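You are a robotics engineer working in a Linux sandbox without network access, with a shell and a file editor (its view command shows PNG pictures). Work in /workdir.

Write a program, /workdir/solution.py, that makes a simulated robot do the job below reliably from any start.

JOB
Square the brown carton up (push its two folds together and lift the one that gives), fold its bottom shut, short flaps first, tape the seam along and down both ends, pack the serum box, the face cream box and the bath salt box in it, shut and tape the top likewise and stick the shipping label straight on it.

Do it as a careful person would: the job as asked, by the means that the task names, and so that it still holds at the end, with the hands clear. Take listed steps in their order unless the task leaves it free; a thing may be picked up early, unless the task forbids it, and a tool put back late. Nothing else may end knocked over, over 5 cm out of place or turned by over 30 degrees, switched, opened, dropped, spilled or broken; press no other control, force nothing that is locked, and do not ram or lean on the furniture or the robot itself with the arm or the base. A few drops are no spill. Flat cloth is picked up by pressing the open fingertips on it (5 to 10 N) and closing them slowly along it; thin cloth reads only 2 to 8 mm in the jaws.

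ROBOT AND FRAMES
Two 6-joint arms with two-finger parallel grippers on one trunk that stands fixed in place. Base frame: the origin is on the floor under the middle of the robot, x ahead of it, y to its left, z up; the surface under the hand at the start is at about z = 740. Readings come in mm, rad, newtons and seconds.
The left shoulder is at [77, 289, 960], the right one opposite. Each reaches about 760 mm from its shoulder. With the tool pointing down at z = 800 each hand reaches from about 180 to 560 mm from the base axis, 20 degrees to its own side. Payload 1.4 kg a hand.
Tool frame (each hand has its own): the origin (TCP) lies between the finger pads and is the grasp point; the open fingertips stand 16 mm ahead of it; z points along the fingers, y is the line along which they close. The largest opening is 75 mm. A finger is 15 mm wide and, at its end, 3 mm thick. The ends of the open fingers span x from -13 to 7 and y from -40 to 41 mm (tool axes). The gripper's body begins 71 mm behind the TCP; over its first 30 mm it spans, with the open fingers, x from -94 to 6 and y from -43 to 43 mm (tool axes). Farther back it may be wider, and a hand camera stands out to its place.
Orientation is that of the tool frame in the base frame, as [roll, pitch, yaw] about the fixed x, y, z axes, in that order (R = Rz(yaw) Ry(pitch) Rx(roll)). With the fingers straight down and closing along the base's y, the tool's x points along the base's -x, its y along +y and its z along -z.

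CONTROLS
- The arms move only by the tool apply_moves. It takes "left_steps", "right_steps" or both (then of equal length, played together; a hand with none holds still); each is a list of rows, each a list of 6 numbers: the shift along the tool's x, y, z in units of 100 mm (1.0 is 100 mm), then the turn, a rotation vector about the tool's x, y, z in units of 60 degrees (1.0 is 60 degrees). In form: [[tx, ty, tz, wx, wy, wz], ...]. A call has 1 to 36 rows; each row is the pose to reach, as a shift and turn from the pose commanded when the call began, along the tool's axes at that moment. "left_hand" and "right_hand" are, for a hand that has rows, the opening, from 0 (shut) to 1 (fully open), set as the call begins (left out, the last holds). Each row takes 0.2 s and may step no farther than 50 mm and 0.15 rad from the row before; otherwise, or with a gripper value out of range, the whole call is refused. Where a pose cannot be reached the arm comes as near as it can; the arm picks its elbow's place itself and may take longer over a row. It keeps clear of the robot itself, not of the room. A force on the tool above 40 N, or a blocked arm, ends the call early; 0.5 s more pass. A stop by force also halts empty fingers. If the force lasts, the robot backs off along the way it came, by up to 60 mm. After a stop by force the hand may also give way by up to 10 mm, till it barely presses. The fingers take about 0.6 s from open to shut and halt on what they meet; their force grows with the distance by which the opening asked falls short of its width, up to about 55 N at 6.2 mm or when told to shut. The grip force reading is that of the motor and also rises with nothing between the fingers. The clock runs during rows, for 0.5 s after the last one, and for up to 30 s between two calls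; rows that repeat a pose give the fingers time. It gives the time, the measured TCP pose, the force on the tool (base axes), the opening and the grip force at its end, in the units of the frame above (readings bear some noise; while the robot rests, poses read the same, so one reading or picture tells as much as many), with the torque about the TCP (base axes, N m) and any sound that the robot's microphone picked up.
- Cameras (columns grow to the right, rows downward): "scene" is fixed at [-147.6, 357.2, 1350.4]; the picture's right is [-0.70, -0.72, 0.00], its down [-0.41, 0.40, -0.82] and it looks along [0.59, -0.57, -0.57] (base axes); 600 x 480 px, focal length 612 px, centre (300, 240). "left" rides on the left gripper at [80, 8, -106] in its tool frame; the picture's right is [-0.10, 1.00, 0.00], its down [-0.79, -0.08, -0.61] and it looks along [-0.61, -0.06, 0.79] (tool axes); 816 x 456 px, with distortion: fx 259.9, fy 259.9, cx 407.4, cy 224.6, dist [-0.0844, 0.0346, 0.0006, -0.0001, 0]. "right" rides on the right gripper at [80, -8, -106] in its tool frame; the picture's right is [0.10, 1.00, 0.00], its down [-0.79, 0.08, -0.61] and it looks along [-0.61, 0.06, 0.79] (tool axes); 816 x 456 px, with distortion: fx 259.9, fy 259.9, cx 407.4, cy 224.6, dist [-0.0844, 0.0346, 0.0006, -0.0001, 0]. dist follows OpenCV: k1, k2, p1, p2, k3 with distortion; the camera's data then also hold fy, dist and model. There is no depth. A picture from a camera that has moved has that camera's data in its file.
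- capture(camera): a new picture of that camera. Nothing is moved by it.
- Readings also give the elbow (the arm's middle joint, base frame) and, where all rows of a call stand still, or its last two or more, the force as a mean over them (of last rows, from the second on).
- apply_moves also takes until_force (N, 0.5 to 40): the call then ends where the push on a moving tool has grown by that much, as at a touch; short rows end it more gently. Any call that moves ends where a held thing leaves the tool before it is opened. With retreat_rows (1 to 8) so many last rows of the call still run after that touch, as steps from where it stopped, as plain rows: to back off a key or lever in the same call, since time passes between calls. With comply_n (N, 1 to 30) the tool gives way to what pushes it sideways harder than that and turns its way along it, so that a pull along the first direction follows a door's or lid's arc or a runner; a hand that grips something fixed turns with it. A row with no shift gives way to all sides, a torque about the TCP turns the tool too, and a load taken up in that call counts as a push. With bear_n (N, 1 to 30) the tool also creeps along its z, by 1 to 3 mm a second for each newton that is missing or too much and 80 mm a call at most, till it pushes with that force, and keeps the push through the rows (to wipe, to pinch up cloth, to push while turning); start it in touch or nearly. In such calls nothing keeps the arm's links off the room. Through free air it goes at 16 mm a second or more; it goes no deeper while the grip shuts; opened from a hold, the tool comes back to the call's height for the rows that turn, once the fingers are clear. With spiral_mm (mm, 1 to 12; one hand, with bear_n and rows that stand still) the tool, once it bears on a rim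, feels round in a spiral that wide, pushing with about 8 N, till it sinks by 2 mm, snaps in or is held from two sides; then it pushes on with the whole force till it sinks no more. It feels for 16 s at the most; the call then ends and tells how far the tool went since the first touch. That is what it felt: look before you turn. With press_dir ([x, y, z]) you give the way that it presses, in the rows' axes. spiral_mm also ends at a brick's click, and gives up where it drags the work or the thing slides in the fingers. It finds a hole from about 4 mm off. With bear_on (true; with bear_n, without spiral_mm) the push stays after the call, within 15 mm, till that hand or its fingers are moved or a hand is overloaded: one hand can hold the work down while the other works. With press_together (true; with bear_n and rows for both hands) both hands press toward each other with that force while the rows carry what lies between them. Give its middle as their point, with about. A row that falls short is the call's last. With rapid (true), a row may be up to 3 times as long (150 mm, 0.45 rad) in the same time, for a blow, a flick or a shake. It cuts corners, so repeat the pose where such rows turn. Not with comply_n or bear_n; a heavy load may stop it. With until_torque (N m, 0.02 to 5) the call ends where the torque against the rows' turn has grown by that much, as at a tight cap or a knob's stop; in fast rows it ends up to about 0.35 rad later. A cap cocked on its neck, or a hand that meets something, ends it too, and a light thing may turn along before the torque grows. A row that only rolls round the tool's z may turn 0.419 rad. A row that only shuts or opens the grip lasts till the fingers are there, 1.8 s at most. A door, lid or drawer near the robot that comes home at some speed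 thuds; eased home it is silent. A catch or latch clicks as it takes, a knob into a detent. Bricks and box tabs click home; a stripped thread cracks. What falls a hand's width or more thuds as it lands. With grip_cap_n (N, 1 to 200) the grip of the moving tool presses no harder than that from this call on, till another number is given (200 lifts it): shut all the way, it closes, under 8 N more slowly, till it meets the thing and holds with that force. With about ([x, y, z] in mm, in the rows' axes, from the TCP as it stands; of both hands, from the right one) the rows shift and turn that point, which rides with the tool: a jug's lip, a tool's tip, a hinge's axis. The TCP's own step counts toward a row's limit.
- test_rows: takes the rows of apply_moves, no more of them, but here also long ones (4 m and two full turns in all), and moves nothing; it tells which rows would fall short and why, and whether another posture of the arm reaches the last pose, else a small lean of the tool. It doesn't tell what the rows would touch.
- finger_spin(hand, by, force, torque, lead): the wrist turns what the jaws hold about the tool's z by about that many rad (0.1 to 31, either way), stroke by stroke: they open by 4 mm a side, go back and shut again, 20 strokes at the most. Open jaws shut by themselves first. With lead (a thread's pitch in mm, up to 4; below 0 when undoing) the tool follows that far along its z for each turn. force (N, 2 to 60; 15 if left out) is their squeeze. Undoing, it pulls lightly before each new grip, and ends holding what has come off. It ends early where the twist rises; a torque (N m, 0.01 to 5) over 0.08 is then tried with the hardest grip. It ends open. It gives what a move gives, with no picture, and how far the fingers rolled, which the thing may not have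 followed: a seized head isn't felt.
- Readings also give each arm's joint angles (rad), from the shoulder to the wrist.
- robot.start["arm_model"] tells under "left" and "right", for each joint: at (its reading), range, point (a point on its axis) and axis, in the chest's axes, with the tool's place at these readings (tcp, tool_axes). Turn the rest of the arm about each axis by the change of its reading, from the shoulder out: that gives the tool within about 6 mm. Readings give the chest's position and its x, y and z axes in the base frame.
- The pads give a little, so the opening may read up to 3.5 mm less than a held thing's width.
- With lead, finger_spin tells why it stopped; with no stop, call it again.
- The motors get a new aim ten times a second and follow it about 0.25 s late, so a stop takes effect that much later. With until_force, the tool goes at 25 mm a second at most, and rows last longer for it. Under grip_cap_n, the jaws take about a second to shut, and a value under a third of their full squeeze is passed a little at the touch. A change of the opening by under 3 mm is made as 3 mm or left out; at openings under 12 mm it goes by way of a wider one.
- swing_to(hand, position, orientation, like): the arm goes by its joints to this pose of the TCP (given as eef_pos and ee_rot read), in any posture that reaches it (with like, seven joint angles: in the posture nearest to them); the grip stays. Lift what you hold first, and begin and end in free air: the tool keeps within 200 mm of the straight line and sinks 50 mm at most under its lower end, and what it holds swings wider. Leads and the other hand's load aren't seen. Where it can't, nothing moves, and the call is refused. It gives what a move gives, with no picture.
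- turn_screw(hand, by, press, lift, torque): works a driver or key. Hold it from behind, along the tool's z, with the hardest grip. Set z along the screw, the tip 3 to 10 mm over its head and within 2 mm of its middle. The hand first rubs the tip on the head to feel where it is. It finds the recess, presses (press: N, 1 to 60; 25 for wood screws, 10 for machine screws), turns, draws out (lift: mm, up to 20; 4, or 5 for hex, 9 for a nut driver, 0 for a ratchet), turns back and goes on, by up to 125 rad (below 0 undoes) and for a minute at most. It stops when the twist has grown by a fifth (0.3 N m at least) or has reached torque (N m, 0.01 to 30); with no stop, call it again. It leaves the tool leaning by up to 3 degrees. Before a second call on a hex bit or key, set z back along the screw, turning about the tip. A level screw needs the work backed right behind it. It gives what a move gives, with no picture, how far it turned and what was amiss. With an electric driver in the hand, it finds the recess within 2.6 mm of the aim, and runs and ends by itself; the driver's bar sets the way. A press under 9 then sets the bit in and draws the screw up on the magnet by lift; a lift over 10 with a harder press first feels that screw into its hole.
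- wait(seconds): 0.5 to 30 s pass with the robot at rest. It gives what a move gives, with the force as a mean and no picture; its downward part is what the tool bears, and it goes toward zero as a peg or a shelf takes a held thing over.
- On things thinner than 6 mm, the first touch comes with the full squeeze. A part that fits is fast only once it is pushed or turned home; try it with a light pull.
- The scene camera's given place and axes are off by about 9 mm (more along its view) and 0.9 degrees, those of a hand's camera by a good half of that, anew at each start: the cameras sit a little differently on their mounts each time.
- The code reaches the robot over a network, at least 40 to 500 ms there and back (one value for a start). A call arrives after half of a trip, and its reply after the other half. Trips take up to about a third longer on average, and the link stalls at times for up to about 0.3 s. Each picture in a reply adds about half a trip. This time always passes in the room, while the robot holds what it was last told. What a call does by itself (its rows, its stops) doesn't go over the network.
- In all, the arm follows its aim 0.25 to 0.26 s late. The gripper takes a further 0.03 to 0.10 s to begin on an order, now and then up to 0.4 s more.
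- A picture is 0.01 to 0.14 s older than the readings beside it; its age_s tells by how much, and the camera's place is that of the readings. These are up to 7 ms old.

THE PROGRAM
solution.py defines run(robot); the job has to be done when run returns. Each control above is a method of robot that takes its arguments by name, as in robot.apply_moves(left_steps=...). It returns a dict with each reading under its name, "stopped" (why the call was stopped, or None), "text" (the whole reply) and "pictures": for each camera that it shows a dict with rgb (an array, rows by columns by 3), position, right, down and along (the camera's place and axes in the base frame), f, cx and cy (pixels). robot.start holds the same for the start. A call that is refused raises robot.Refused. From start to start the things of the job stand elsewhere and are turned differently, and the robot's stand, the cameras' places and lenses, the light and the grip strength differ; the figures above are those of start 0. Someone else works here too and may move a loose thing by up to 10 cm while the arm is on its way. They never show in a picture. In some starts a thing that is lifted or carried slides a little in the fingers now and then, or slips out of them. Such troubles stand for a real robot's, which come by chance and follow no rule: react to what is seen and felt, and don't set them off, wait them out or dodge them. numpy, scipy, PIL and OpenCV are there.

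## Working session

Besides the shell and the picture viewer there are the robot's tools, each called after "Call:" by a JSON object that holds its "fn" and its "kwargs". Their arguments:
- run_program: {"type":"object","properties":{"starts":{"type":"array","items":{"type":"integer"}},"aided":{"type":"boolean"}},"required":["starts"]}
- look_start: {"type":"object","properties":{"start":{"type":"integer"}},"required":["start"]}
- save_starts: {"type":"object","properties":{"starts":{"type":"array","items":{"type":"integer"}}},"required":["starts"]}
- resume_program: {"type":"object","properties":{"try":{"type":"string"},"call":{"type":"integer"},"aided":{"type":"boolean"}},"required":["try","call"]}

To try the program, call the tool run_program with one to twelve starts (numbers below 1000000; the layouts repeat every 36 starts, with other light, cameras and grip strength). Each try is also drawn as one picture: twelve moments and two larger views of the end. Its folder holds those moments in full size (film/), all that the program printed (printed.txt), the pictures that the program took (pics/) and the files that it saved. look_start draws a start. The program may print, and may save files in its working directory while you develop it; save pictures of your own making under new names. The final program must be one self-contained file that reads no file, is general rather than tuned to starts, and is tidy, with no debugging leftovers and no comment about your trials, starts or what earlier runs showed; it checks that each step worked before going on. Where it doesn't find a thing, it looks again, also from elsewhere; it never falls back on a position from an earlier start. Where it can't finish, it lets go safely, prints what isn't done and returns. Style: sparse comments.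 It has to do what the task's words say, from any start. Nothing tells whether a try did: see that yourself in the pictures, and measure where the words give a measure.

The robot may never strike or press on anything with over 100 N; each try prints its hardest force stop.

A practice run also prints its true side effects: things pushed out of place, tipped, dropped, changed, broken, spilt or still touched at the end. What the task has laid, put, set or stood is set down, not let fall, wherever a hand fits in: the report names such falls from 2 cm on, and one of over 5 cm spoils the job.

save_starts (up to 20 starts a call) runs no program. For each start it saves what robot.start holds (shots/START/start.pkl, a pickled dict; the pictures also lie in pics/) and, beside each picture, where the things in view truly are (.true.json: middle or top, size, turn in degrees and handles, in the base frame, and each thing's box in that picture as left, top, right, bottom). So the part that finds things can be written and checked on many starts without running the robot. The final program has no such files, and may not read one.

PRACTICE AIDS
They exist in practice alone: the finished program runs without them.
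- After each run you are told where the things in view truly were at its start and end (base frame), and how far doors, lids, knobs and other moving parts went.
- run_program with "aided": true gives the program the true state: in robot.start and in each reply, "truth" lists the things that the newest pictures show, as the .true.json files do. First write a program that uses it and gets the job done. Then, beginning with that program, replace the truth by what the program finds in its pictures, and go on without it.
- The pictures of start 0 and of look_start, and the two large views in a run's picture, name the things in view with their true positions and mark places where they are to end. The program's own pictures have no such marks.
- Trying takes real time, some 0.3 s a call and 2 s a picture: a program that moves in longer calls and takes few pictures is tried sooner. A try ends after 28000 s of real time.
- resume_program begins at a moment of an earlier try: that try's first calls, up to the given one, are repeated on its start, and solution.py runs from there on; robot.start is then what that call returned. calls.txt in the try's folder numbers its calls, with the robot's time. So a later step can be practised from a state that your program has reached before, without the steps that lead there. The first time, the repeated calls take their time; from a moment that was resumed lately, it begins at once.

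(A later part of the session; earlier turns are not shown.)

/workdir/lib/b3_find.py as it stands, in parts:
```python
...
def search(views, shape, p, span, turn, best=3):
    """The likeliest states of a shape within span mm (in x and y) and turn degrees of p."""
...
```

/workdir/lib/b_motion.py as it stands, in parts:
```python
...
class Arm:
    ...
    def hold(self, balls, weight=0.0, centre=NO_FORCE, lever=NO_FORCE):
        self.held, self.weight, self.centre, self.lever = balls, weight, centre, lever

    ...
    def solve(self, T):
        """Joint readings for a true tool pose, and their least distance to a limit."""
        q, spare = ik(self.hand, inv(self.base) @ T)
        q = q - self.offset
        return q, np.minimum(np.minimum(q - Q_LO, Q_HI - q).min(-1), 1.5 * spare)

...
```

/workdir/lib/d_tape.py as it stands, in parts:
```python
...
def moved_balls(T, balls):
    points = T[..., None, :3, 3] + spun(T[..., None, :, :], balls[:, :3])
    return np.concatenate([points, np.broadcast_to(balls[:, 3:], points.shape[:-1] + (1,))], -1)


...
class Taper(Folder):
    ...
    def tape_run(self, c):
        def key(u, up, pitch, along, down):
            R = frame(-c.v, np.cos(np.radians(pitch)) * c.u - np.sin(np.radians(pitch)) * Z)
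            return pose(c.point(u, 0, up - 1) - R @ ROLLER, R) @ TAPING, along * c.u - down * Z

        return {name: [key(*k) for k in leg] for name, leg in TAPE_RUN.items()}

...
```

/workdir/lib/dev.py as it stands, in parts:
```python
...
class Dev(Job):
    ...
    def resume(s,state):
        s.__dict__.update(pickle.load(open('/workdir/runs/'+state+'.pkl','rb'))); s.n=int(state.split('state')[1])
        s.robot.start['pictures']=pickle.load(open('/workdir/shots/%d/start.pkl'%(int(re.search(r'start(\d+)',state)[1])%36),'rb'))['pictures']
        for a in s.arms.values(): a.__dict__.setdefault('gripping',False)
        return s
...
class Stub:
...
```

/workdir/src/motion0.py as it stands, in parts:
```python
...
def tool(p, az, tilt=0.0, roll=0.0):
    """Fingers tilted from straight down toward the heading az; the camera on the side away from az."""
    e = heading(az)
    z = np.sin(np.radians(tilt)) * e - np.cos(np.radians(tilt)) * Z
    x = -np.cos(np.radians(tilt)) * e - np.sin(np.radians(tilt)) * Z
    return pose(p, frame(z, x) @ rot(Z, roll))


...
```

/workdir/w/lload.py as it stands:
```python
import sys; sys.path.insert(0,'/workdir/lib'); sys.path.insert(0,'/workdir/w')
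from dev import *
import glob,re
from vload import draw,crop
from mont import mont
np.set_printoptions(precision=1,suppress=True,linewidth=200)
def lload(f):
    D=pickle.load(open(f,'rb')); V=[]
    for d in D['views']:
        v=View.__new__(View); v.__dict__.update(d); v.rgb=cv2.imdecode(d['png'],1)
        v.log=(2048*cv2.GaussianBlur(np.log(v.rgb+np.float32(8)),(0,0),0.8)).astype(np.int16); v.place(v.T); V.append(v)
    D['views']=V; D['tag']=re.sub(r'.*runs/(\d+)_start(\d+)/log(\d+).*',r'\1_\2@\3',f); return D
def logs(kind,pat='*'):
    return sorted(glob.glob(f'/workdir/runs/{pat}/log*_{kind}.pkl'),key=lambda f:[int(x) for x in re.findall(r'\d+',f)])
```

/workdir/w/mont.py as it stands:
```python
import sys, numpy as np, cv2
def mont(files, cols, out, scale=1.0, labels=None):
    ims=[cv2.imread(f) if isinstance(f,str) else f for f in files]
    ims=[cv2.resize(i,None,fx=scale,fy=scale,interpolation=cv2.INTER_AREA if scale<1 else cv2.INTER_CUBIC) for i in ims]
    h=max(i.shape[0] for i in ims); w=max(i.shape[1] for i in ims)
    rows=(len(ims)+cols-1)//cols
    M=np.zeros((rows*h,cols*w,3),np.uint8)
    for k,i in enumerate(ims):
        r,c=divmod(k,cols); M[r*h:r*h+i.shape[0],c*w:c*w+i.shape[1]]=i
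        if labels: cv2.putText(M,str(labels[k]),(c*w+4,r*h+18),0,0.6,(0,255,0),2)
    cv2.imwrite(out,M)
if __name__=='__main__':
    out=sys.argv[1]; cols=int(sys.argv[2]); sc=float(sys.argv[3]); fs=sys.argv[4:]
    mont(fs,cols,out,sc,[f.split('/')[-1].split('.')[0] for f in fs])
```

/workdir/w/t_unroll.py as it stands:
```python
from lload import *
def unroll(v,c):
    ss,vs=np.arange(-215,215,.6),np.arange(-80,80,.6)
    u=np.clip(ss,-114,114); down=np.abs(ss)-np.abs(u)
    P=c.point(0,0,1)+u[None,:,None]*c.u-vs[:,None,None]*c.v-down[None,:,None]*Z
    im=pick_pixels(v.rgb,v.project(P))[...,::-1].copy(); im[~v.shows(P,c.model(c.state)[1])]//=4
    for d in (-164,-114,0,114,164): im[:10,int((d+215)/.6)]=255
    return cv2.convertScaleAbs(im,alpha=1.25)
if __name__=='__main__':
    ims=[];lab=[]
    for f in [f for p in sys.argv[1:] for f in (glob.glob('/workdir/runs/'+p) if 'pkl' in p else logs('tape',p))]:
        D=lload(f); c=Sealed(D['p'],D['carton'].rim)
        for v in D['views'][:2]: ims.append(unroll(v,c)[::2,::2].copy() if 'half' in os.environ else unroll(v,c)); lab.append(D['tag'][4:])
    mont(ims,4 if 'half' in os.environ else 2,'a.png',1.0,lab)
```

```bash
cd /workdir; cat > w/overs.py <<'EOF'
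import sys,re,glob,numpy as np,collections
S=collections.defaultdict(list)
for d in sorted(glob.glob('/workdir/runs/*_start*')):
    try: L=open(d+'/log.txt').read().split('\n')
    except Exception: continue
    run=d.split('/')[-1][:3]
    for i,l in enumerate(L):
        if ' held | ' in l and 'flap held' not in l:
            z=int(re.search(r'l p=\[(.*?)\]',l)[1].split(',')[2])
            R=[x for x in L[i+1:i+14] if ' roller ' in x]
            for x in R[:5]:
                m=re.search(r'roller (\S+) (\S+) (\S+)',x); u=int(m[1])
                if 20<u<135 and int(m[3])>-3:
                    S[run].append(('b' if z>890 else 't')+('X' if u>95 else 'S' if 'snap' in x else 'o' if 'rip' in x else '-')); break
for r,v in S.items(): print(r,len(v),' '.join(v))
EOF
python w/overs.py; ls -la --time-style=full-iso old/lib_1340 | head -4; ls -ld --time-style=full-iso runs/08[0-9]_* runs/09[0-9]_* | awk '{print substr($9,6,3),$6,substr($7,1,5)}' | uniq -w3
```

```text
total 108
drwxr-xr-x 3 agent agent  4096 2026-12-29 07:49:18.664997479 +0000 .
drwxr-xr-x 3 agent agent  4096 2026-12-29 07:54:46.412982760 +0000 ..
drwxr-xr-x 2 agent agent  4096 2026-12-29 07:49:18.664997479 +0000 __pycache__
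080 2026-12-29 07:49
081 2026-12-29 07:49
082 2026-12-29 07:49
083 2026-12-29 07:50
084 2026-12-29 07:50
085 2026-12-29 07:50
086 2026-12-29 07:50
087 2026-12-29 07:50
088 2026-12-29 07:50
089 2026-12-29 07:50
090 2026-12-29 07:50
091 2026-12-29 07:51
092 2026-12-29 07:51
093 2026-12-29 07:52
094 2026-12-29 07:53
095 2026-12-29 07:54
096 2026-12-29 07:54
097 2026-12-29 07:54
098 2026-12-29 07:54
099 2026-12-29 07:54Traceback (most recent call last):
  File "/workdir/w/overs.py", line 12, in <module>
    m=re.search(r'roller (\S+) (\S+) (\S+)',x); u=int(m[1])
                                                      ~^^^
TypeError: 'NoneType' object is not subscriptable
```

```bash
cd /workdir; sed -i "s/R=\[x for x in L\[i+1:i+14\] if ' roller ' in x\]/R=[x for x in L[i+1:i+14] if ' roller ' in x and 'beta' in x]/" w/overs.py; python w/overs.py; sed -n 70,125p old/lib_1340/d_tape.py
```

```text
080 18 b- b- b- bX bX bX bX bX bX b- bX bX bX bX bX bX bX bX
088 1 bo
089 13 bo bo bo to to to bo bo bo bo bo to bo
091 2 bo bo
092 13 bo to bo to bo to bo bo to bo to bo to
093 21 bo to bo to bo to b- bo bo bo to bo to bo to bo to bo to bo to
094 22 bo to bo to bo bo to bo to bo to bo to bo to bo to bo to bo to b-
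095 18 bo to bo to bo tX bo to bo bo to bo to bo bo to bo to
099 19 bo to bo to b- bo bo to bo to bo to bo to bo bo to bo to
101 27 bo to bo to b- bo to bS to bS to bS to tS bo to bo bo to bo to bS tS bo tS bo to
        T = np.concatenate([fingertip_paths(carton.point(u, 57, 3)[None], Z[None], facing=0.6) for u in (-75, -45, -15)])
        w = Ways(self.left, T)
        w.margins["gun"] = np.min([ball_gap(w.balls[:, 0], one) for one in self.gun_balls(run)], 0) / 32
        w.bonus += -0.5 * w.T[:, 0, 2, 2] - 0.3 * apart(w.T[:, 0], self.left.goal)[1]
        w.slope([carton.flap("B", 90)], [0]).clear("room", self.room(), 25)
        if DEBUG: print('   beside', {k: round(float(m[0]), 1) for k, m in w.margins.items()}, (np.c_[carton.u, carton.v, Z].T @ np.c_[w.T[0, 0, :3, 2], w.T[0, 0, :3, 3] - carton.point(0, 0)]).round(2).tolist())
        return w

    def tape_run(self, carton, grasp):
        """The roller's way in legs of (along the carton, height over the rim, pitch, push along, push down)."""
        legs = dict(near=[(160, -58, 85, 0, 0)],
                    up=[(130, -58, 85, 0, 0), (125.5, -58, 85, -5, 0), (125.5, -58, 85, -5, 0), (125.5, -5, 85, -4.5, -1)],
                    over=[(124, 9, 85, -3, -1.5), (119, 18, 85, -1, -1), (106, 18, 85, -0.5, 0), (100, 15, 85, -0.5, 5), (45, 15, 88, -0.5, 8)],
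                    along=[(-30, 15, 70, 0, 8), (-100, 15, 44, 0, 7), (-110, 15, 42, 0, 5), (-120, 15, 42, -1, 2.5), (-132, 13, 42, -1, 0)],
                    off=[(-133, -8, 41, 0, 0)],
                    down=[(-125.5, -8, 41, 4.5, 0), (-125.5, -8, 41, 4.5, 0), (-125.5, -70, 41, 4.5, 0)],
                    cut=[(-125.5, up, pitch, 4.5, 0) for up, pitch in ((-70, 50), (-70, 55), (-69, 59), (-66, 62), (-60, 65))],
                    away=[(-165, -50, 55, 0, 0)])
        return {k: [(gun_at(carton.point(u, 0, up - 1), -carton.u, pitch) @ grasp, along * carton.u - down * Z) for u, up, pitch, along, down in leg]
                for k, leg in legs.items()}

    def tape(self, carton):
        run = self.tape_run(carton, self.grasp)
        poses = lambda *legs: [T for leg in legs for T, _ in run[leg]]
        self.hold_shut(carton, poses("up", "over"))
        self.travel(self.room() + carton.bulk(), right=poses("near")[0]); self.roller(carton)
        for leg in ("up", "over"):
            self.go(mm=10, right=run[leg]); self.show(leg); self.roller(carton)
        press, T = self.beside_ways(carton, poses("over")[-1:] + poses("along", "down", "cut")).T[0, 0], self.left.goal
        self.go(mm=10, left=[T, shifted(T, 22 * Z)])
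        self.go(grips=dict(left=0), left=shifted(press, 22 * Z))
        self.go(mm=10, rows=2, left=[press, (press, -12 * Z)]); self.show('beside'); self.snap('scene'); self.tell()
        for leg in ("along", "off", "down"):
            self.go(mm=10, right=run[leg]); self.show(leg); self.roller(carton)
        self.heard = ""
        for key in run["cut"]:
            self.go(right=key); self.roller(carton)
            if "snap" in self.heard:
                break
        self.go(mm=14, right=run["away"])
        self.go(left=[press, shifted(press, 35 * Z)])
```

```bash
cd /workdir; grep -h " roller " runs/099_start51/log.txt runs/095_start*/log.txt | grep beta | head -36 | cut -c1-150; grep -c snap runs/099_*/log.txt; cd w; half=1 python t_unroll.py 099 2>&1 | tail -2
```

```text
[168]  roller 155 1 -72 beta 86 skew 1 0 F [0, 0, 0]
[169]  roller 119 0 -68 beta 86 skew 1 0 F [-4, 0, 1]
[170] heard: rip roller 118 0 -20 beta 85 skew 0 0 F [-5, 0, 0]
[171] heard: rip, rip roller 47 -2 13 beta 87 skew 0 0 F [-1, 0, -8]
[176] heard: rip, rip, rip, rip, rip roller -145 2 -14 beta 38 skew 0 0 F [1, 0, 0]
[177] heard: rip roller -119 -10 -7 beta 35 skew -2 1 F [4, 1, -1]
[178] heard: rip roller -116 -1 -76 beta 37 skew 0 0 F [4, -1, 0]
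[179] heard: snap roller -164 1 28 beta 60 skew 0 0 F [0, 0, 0]
[349]  roller 159 2 -73 beta 85 skew 0 0 F [0, -1, 1]
[350] heard: rip roller 119 3 -64 beta 86 skew 1 0 F [-5, 0, 0]
[351] heard: rip, snap, rip roller 119 5 -17 beta 85 skew 1 -1 F [-5, -1, 1]
[352] heard: rip roller 51 1 17 beta 86 skew 0 0 F [-1, 0, -8]
[357] heard: rip, rip, rip, rip, rip roller -144 1 -13 beta 38 skew 0 0 F [1, 1, 0]
[358] heard: rip roller -125 -7 -12 beta 36 skew -1 1 F [5, 1, -1]
[359] heard: rip, snap, rip roller -125 -2 -77 beta 37 skew 0 0 F [6, 1, -1]
[360] heard: snap roller -171 2 28 beta 60 skew 0 -1 F [0, 0, -1]
[166]  roller 163 2 -72 beta 85 skew 0 0 F [0, 0, 0]
[167]  roller 123 1 -65 beta 86 skew 0 0 F [-5, 0, 0]
[168] heard: rip roller 122 0 -20 beta 85 skew 0 0 F [-5, 0, 0]
[169] heard: rip roller 39 -2 13 beta 88 skew 0 0 F [-1, 0, -8]
[174] heard: rip, rip, rip, rip roller -138 -1 -13 beta 37 skew 0 1 F [0, 0, 1]
[175] heard: rip roller -122 -7 -14 beta 36 skew -1 1 F [5, 1, 0]
[176] heard: rip roller -122 -3 -80 beta 37 skew 0 0 F [6, 1, 0]
[177]  roller -167 0 28 beta 60 skew 0 0 F [1, 1, -1]
[338]  roller 167 3 -71 beta 84 skew 0 0 F [-1, 0, 1]
[339] heard: rip roller 122 2 -67 beta 85 skew 0 0 F [-5, 0, 1]
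[340] heard: rip, snap, rip roller 122 6 -19 beta 85 skew 0 -1 F [-5, -1, 1]
[341] heard: rip roller 34 -5 11 beta 89 skew 0 1 F [0, 0, -8]
[346] heard: rip, rip, rip, rip roller -138 0 -13 beta 37 skew 0 0 F [-1, -1, 0]
[347] heard: rip roller -122 -10 -15 beta 35 skew -1 2 F [4, 1, 1]
[348] heard: rip, snap, rip roller -122 -3 -82 beta 37 skew 1 1 F [4, -1, 1]
[349] heard: snap roller -166 1 26 beta 60 skew 0 0 F [-1, -1, 1]
[146]  roller 160 1 -74 beta 85 skew 0 0 F [0, -1, 1]
[147]  roller 122 1 -64 beta 86 skew 0 0 F [-5, 0, 1]
[148] heard: rip roller 122 1 -20 beta 85 skew 0 0 F [-5, 0, 1]
[149] heard: rip, rip roller 51 -1 17 beta 87 skew -1 0 F [-1, 0, -8]
runs/099_start101/log.txt:5
runs/099_start35/log.txt:6
runs/099_start40/log.txt:4
runs/099_start44/log.txt:5
runs/099_start46/log.txt:0
runs/099_start48/log.txt:7
runs/099_start51/log.txt:6
runs/099_start57/log.txt:6
runs/099_start65/log.txt:4
runs/099_start71/log.txt:6
runs/099_start76/log.txt:0
runs/099_start87/log.txt:6
    h=max(i.shape[0] for i in ims); w=max(i.shape[1] for i in ims)
ValueError: max() iterable argument is empty
```

View /workdir/w/a.png

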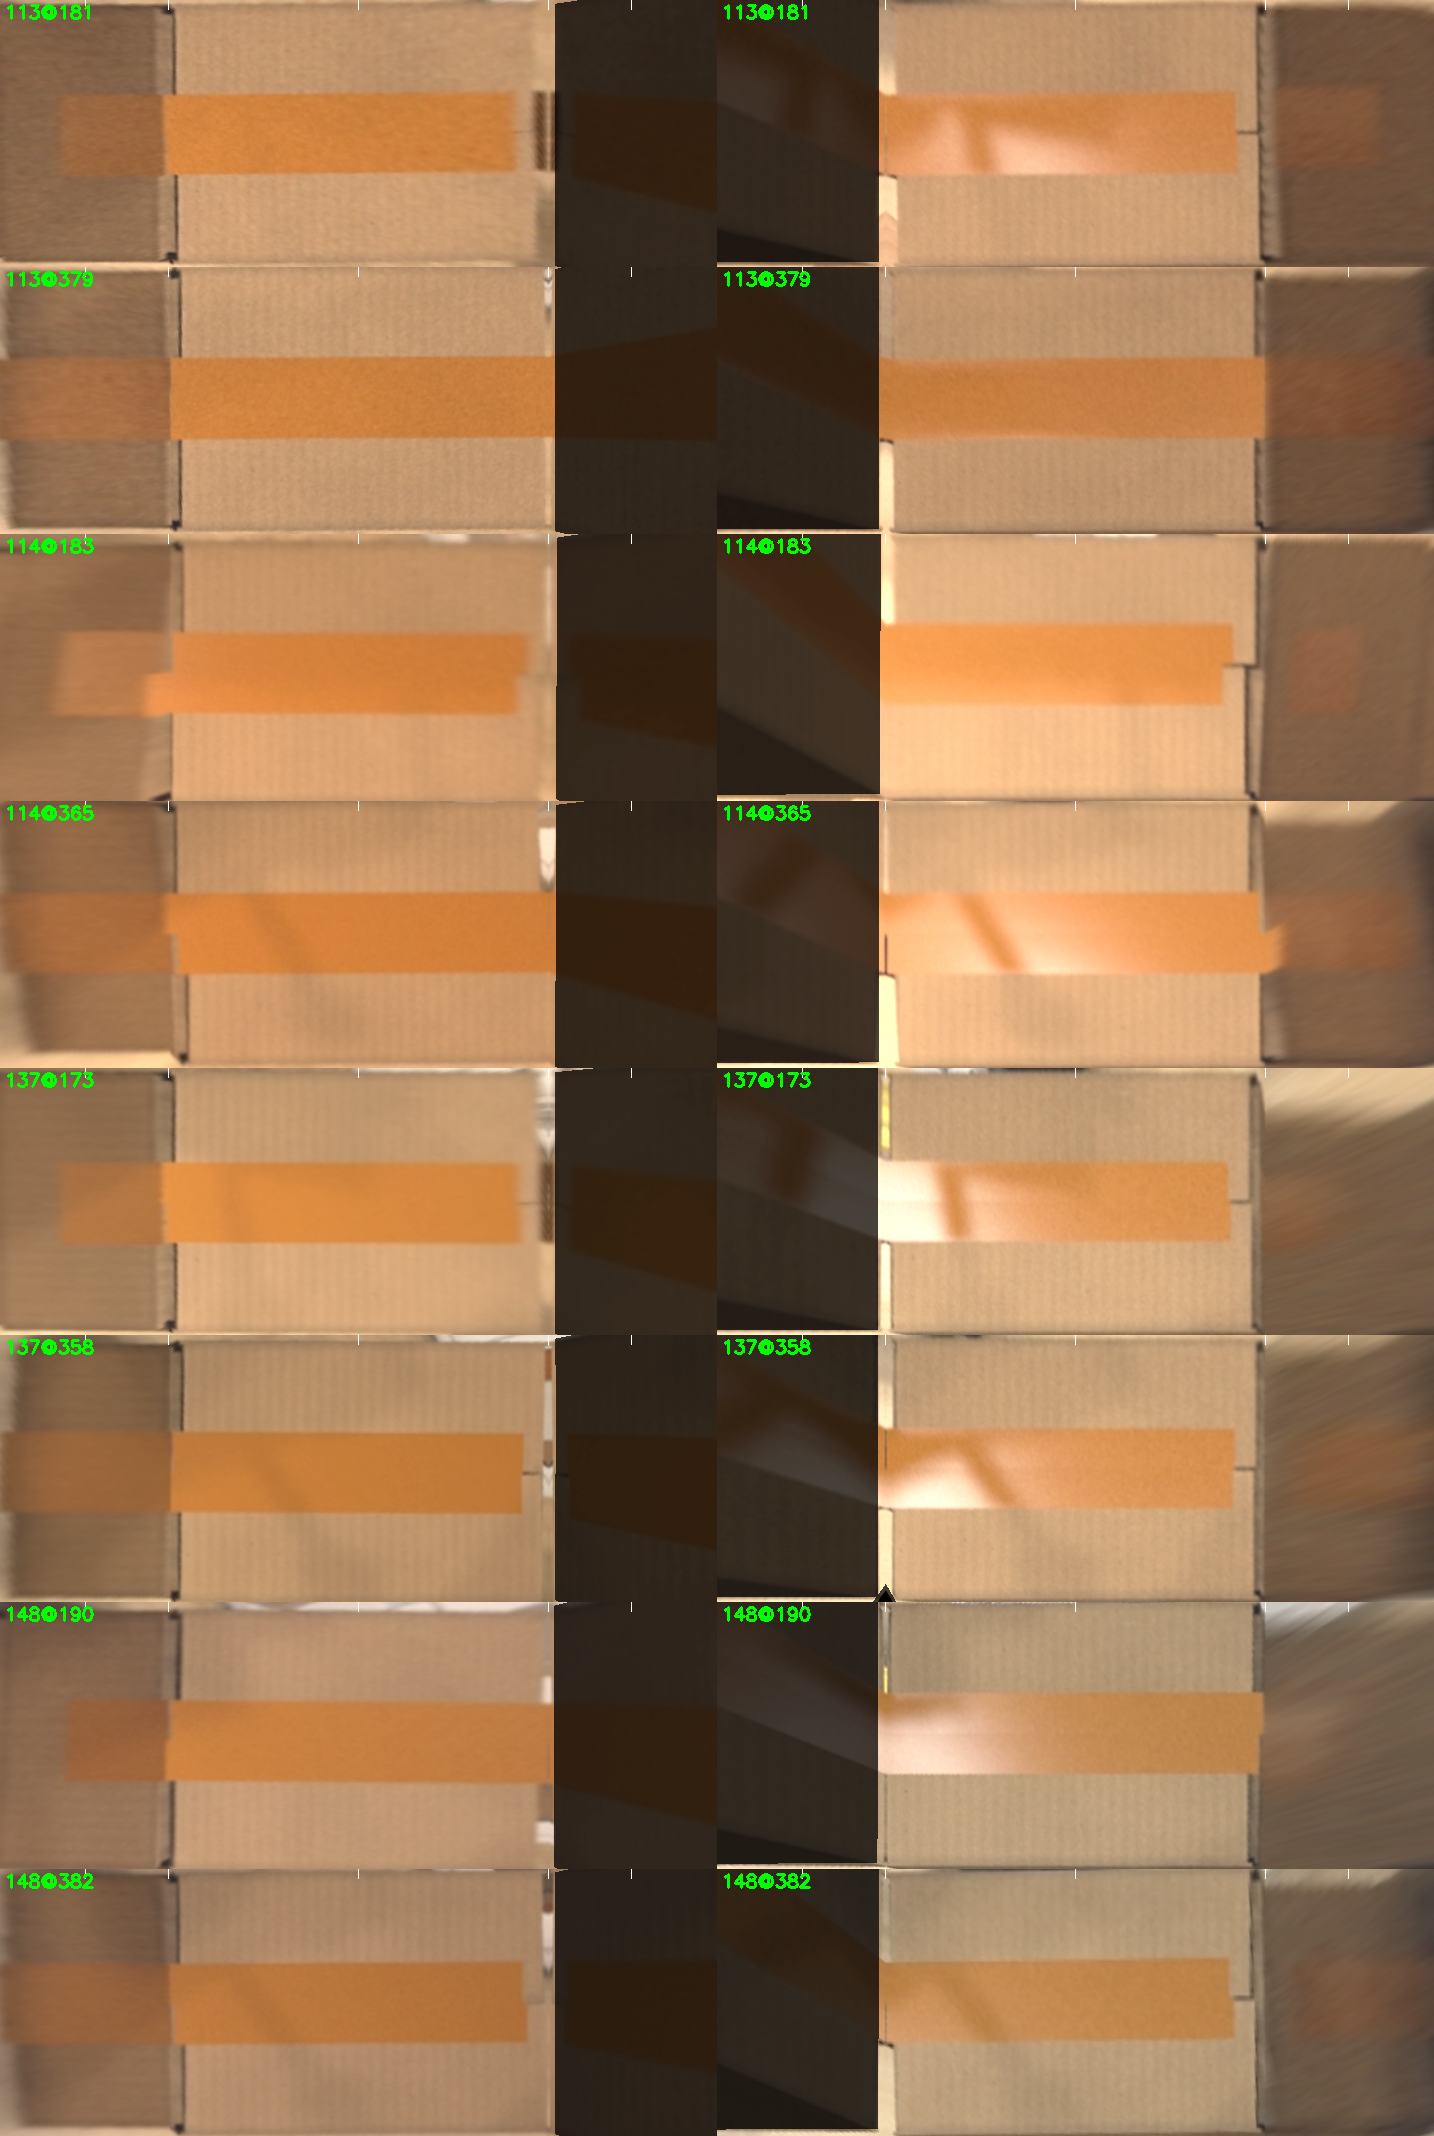

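```bash
cd /workdir/w; cat lload.py; ls ../runs/099_start51 | grep -c tape; ls ../runs/095_start* | grep tape | head -3; half=1 python t_unroll.py '099_start*' 2>&1 | tail -2
```

```text
import sys; sys.path.insert(0,'/workdir/lib'); sys.path.insert(0,'/workdir/w')
from dev import *
import glob,re
from vload import draw,crop
from mont import mont
np.set_printoptions(precision=1,suppress=True,linewidth=200)
def lload(f):
    D=pickle.load(open(f,'rb')); V=[]
    for d in D['views']:
        v=View.__new__(View); v.__dict__.update(d); v.rgb=cv2.imdecode(d['png'],1)
        v.log=(2048*cv2.GaussianBlur(np.log(v.rgb+np.float32(8)),(0,0),0.8)).astype(np.int16); v.place(v.T); V.append(v)
    D['views']=V; D['tag']=re.sub(r'.*runs/(\d+)_start(\d+)/log(\d+).*',r'\1_\2@\3',f); return D
def logs(kind,pat='*'):
    return sorted(glob.glob(f'/workdir/runs/{pat}/log*_{kind}.pkl'),key=lambda f:[int(x) for x in re.findall(r'\d+',f)])
2
log187_tape.pkl
log359_tape.pkl
log167_tape.pkl
```

View /workdir/w/a.png

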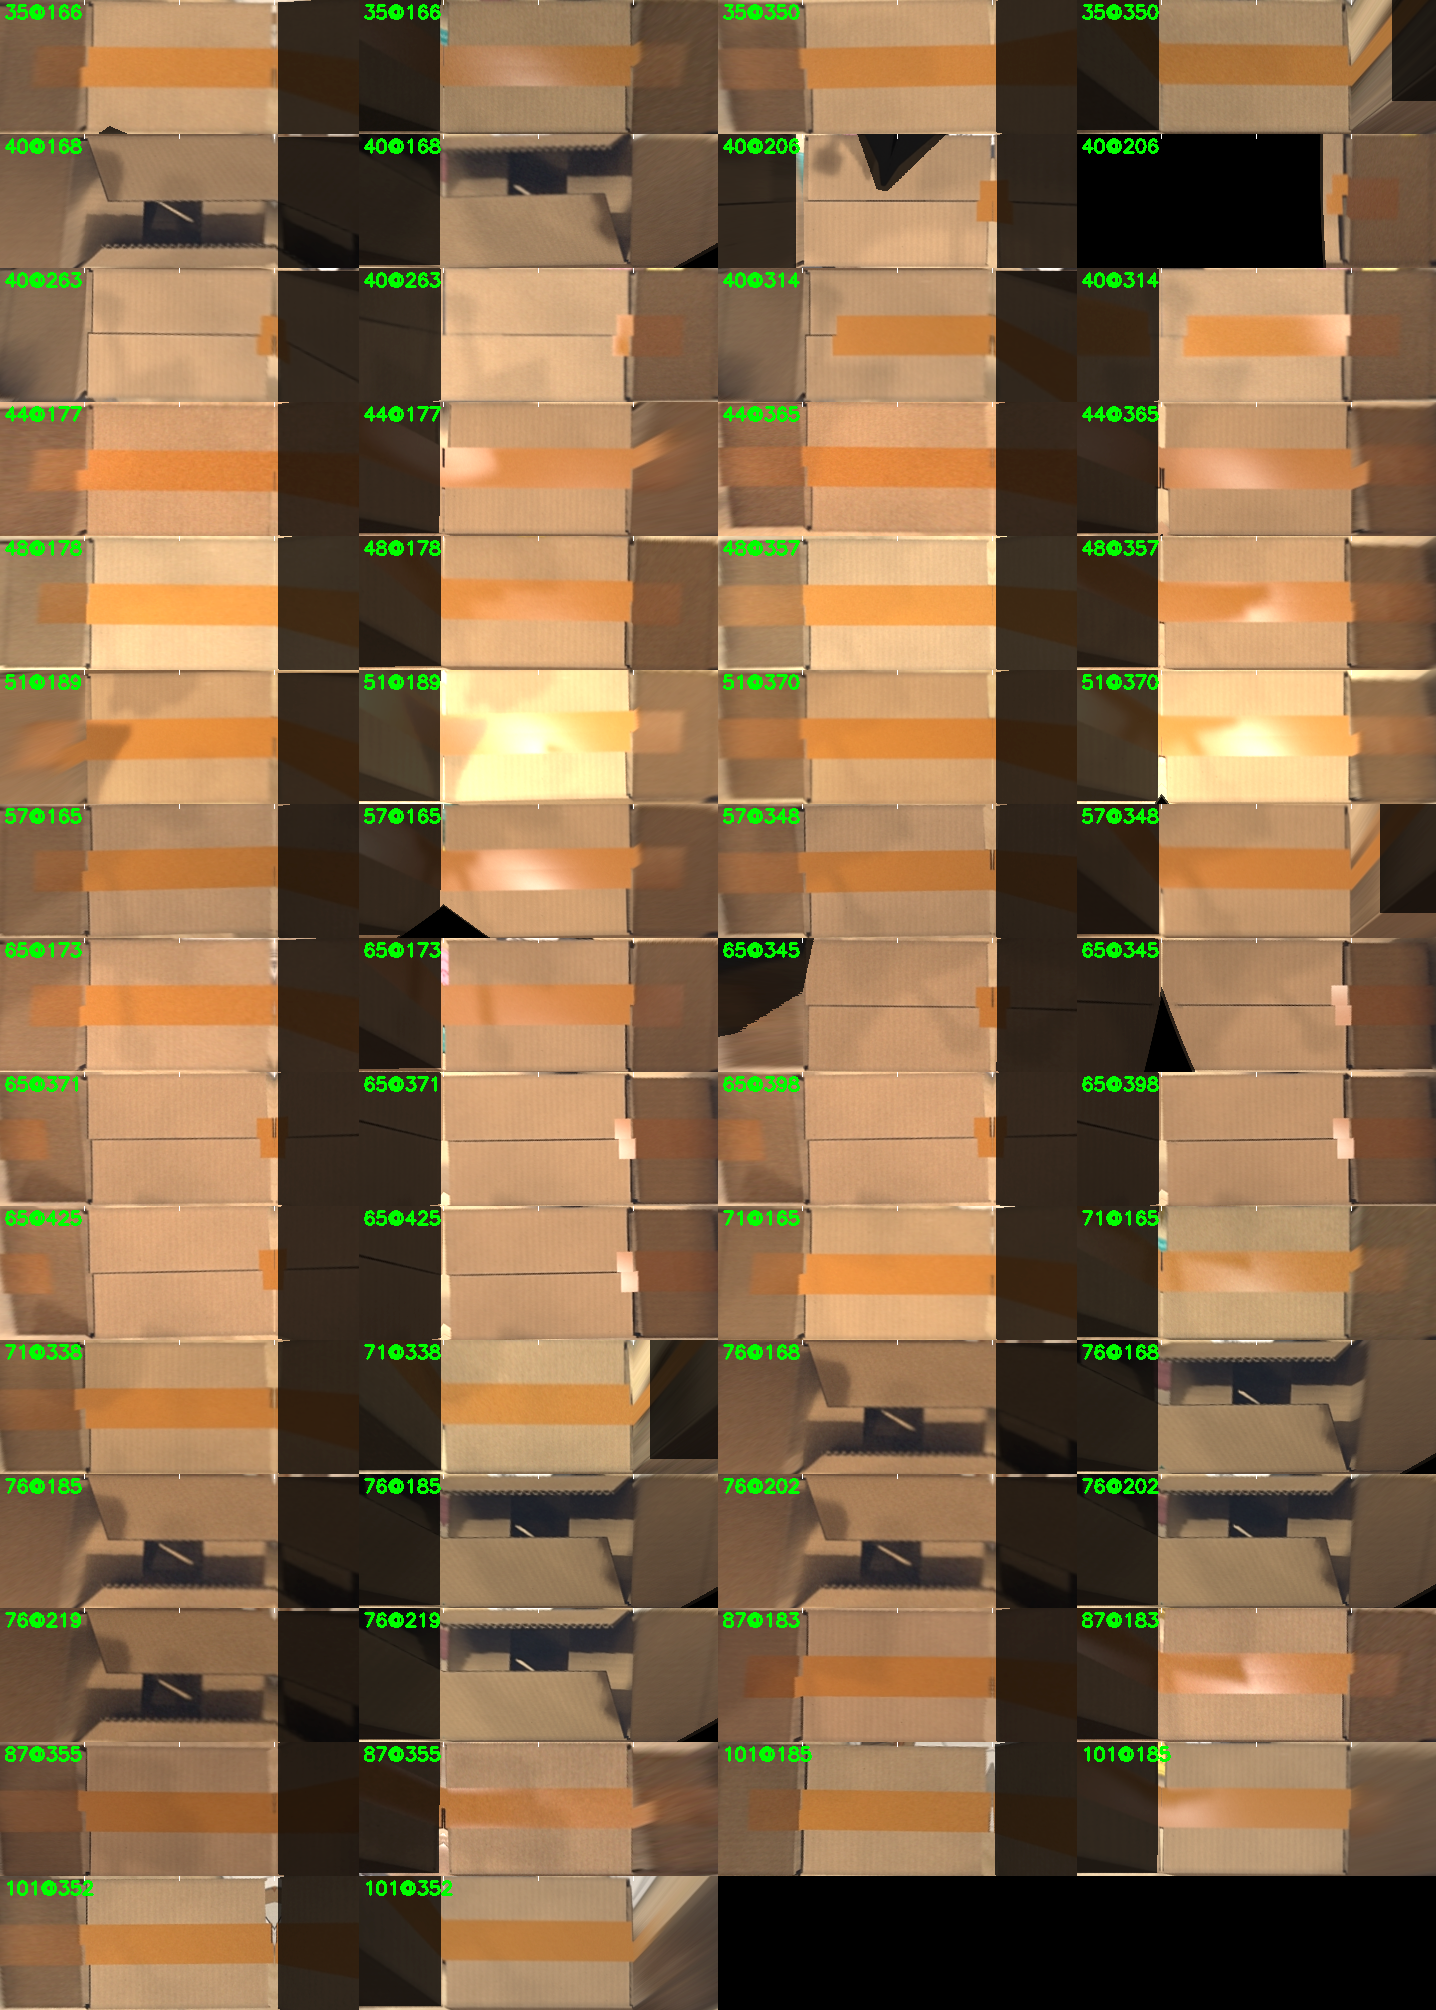

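```bash
cd /workdir; sed -n 166,174p runs/099_start51/calls.txt | cut -c1-300; echo; sed -n 143,152p runs/101_start137/calls.txt | cut -c1-300; ls runs/100_start110/pics | head -8; ls runs/100_start110/pics | wc -l; cat runs/100_start110/printed.txt | head; grep -n "roller" runs/099_start65/log.txt | sed -n 9,30p | cut -c1-140
```

```text
166 405.6 s apply_moves
167 411.5 s apply_moves
168 412.5 s apply_moves
169 414.4 s apply_moves
170 416.1 s apply_moves
171 419.7 s apply_moves
172 421.6 s apply_moves
173 423.7 s apply_moves
174 425.6 s apply_moves

143 359.2 s apply_moves
144 360.2 s apply_moves
145 362.3 s apply_moves
146 364.3 s apply_moves
147 364.6 s capture
148 365.1 s capture
149 369.3 s apply_moves
150 371.1 s apply_moves
151 375.1 s apply_moves
152 377.1 s apply_moves
0
breaking off: stopped in row 5 (left hand): the force on the tool passed its limit at 40 N (the readings are from after the stop); the commanded pose is now the measured one
done
206:[325]  roller 159 4 -70 beta 85 skew 0 0 F [0, -1, 0]
207:[326] heard: rip roller 119 0 -69 beta 86 skew 0 0 F [-5, 0, 1]
208:[327] heard: rip, snap, rip roller 118 6 -23 beta 85 skew 1 -1 F [-5, -1, 2]
209:[328] heard: rip roller 117 -22 -7 beta 78 skew -5 3 F [-7, -1, 0]ls: cannot access 'runs/100_start110/pics': No such file or directory
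ls: cannot access 'runs/100_start110/pics': No such file or directory
```

```bash
cd /workdir/w; cat > t_comp.py <<'EOF'
from lload import *
for st in ('101_start137/state173','101_start137/state358','101_start112/state264'):
    j=Dev(Stub()).resume(st); c=j.carton; D=inv(TAPING); j.right.hold(moved_balls(D, GUN_BALLS), 4.2, put(D, [10, 0, 25]), put(D, ROLLER))
    run=j.tape_run(c); B=np.c_[c.u,c.v,Z]
    for name,k in (('up',0),('over',4),('along',3),('end',0),('down',0)):
        T=run[name][k][0]; q=j.right.solve(T)[0]; a=j.right
        tip=lambda q: put(a.tool(q),a.lever)
        idle=a.lag(q,NO_FORCE)
        C=np.array([(tip(q+a.lag(q,e)-idle)-tip(q))@B for e in B.T])
        J=np.array([(tip(q+e*STICTION)-tip(q))@B for e in np.eye(6)])
        print(st[4:],name,'C',C.round(1).tolist(),'stiction',np.abs(J).sum(0).round(1))
EOF
python t_comp.py
```

```text
start137/state173 up C [[21.0, 0.2, 3.6], [0.3, 8.1, 4.0], [4.0, 4.1, 6.2]] stiction [11.6  6.9 11.1]
start137/state173 over C [[20.6, 0.5, 3.3], [0.6, 7.8, 3.9], [3.7, 4.0, 6.0]] stiction [10.8  6.6 10.8]
start137/state173 along C [[8.6, -6.2, 3.0], [-6.3, 9.8, 2.9], [2.3, 3.3, 7.3]] stiction [ 6.1  7.7 10.1]
start137/state173 end C [[8.8, -6.8, 3.2], [-6.9, 8.5, 0.9], [2.4, 1.3, 5.9]] stiction [7.2 7.6 8.6]
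start137/state173 down C [[9.0, -7.1, 3.1], [-7.2, 9.0, 1.2], [2.3, 1.6, 5.6]] stiction [8.  9.1 8.3]
start137/state358 up C [[21.4, 0.9, 4.4], [1.0, 8.2, 4.6], [4.8, 4.7, 6.4]] stiction [13.1  7.9 11.2]
start137/state358 over C [[20.8, 1.1, 4.2], [1.3, 8.0, 4.5], [4.5, 4.7, 6.4]] stiction [12.3  7.6 11.1]
start137/state358 along C [[9.0, -6.6, 2.8], [-6.7, 10.2, 3.2], [2.1, 3.6, 6.8]] stiction [7.  9.3 9.9]
start137/state358 end C [[9.3, -7.2, 3.1], [-7.3, 8.9, 1.1], [2.3, 1.5, 5.6]] stiction [8.4 9.2 8.2]
start137/state358 down C [[9.6, -7.6, 3.1], [-7.7, 9.7, 1.1], [2.3, 1.5, 5.1]] stiction [ 9.2 10.5  7.4]
start112/state264 up C [[21.5, -1.5, 2.7], [-0.9, 9.1, 3.7], [3.5, 3.6, 5.5]] stiction [11.4  6.2 10.2]
start112/state264 over C [[21.2, -1.3, 2.4], [-0.8, 8.7, 3.6], [3.2, 3.5, 5.2]] stiction [10.6  5.9  9.9]
start112/state264 along C [[7.7, -5.7, 3.2], [-5.7, 10.1, 3.2], [2.6, 3.9, 7.7]] stiction [4.9 7.3 9.8]
start112/state264 end C [[8.4, -6.8, 3.4], [-6.7, 7.9, 0.3], [2.5, 1.0, 5.4]] stiction [6.5 7.  7.5]
start112/state264 down C [[8.6, -7.0, 3.3], [-7.0, 8.4, 0.7], [2.3, 1.3, 5.3]] stiction [7.3 8.4 7.4]
```

```bash
cd /workdir/w; ls ../runs/101_start112/pics | wc -l; ls ../runs/101_start112/pics | grep scene | grep png | head -20; grep -n "roller 12[0-9] " ../runs/101_start112/log.txt | cut -c1-100; cat mont.py
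```

```text
276
000_scene.png
188_scene.png
197_scene.png
200_scene.png
203_scene.png
247_scene.png
275_scene.png
283_scene.png
286_scene.png
289_scene.png
459_scene.png
467_scene.png
470_scene.png
473_scene.png
93:[154]  roller 120 0 -68 beta 86 skew 0 0 F [-4, 0, 1]
94:[155] heard: rip roller 120 4 -21 beta 85 skew 0 -1 F [-5, -1, 1]
126:[209]  roller 123 3 -66 beta 86 skew 0 0 F [-5, 0, 1]
127:[210]  roller 123 6 -15 beta 85 skew 1 -1 F [-5, 0, 0]
143:[236]  roller 124 3 -67 beta 85 skew 0 0 F [-5, 0, 1]
144:[237] heard: rip roller 124 1 -17 beta 85 skew 0 0 F [-5, 1, -1]
254:[411] heard: rip roller 123 4 -66 beta 85 skew 1 0 F [-5, -1, 1]
255:[412] heard: rip, snap, rip roller 124 6 -20 beta 84 skew 0 -1 F [-5, -1, 1]
import sys, numpy as np, cv2
def mont(files, cols, out, scale=1.0, labels=None):
    ims=[cv2.imread(f) if isinstance(f,str) else f for f in files]
    ims=[cv2.resize(i,None,fx=scale,fy=scale,interpolation=cv2.INTER_AREA if scale<1 else cv2.INTER_CUBIC) for i in ims]
    h=max(i.shape[0] for i in ims); w=max(i.shape[1] for i in ims)
    rows=(len(ims)+cols-1)//cols
    M=np.zeros((rows*h,cols*w,3),np.uint8)
    for k,i in enumerate(ims):
        r,c=divmod(k,cols); M[r*h:r*h+i.shape[0],c*w:c*w+i.shape[1]]=i
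        if labels: cv2.putText(M,str(labels[k]),(c*w+4,r*h+18),0,0.6,(0,255,0),2)
    cv2.imwrite(out,M)
if __name__=='__main__':
    out=sys.argv[1]; cols=int(sys.argv[2]); sc=float(sys.argv[3]); fs=sys.argv[4:]
    mont(fs,cols,out,sc,[f.split('/')[-1].split('.')[0] for f in fs])
```

```bash
cd /workdir/w; P=../runs/101_start112/pics; python mont.py a.png 2 1 $P/188_scene.png $P/189_right.png $P/247_scene.png $P/248_right.png $P/459_scene.png $P/460_right.png; grep -il "held" ../runs/0[78]*/log.txt | head -3; ls $P | sed -n 178,200p | tr '\n' ' '
```

```text
../runs/079_start4/log.txt
../runs/080_start0/log.txt
../runs/080_start1/log.txt
312_right.png 314_right.json 314_right.png 324_left.json 324_left.png 325_right.json 325_right.png 327_left.json 327_left.png 328_right.json 328_right.png 337_left.json 337_left.png 338_right.json 338_right.png 340_left.json 340_left.png 341_right.json 341_right.png 348_left.json 348_left.png 349_right.json 349_right.png 
```

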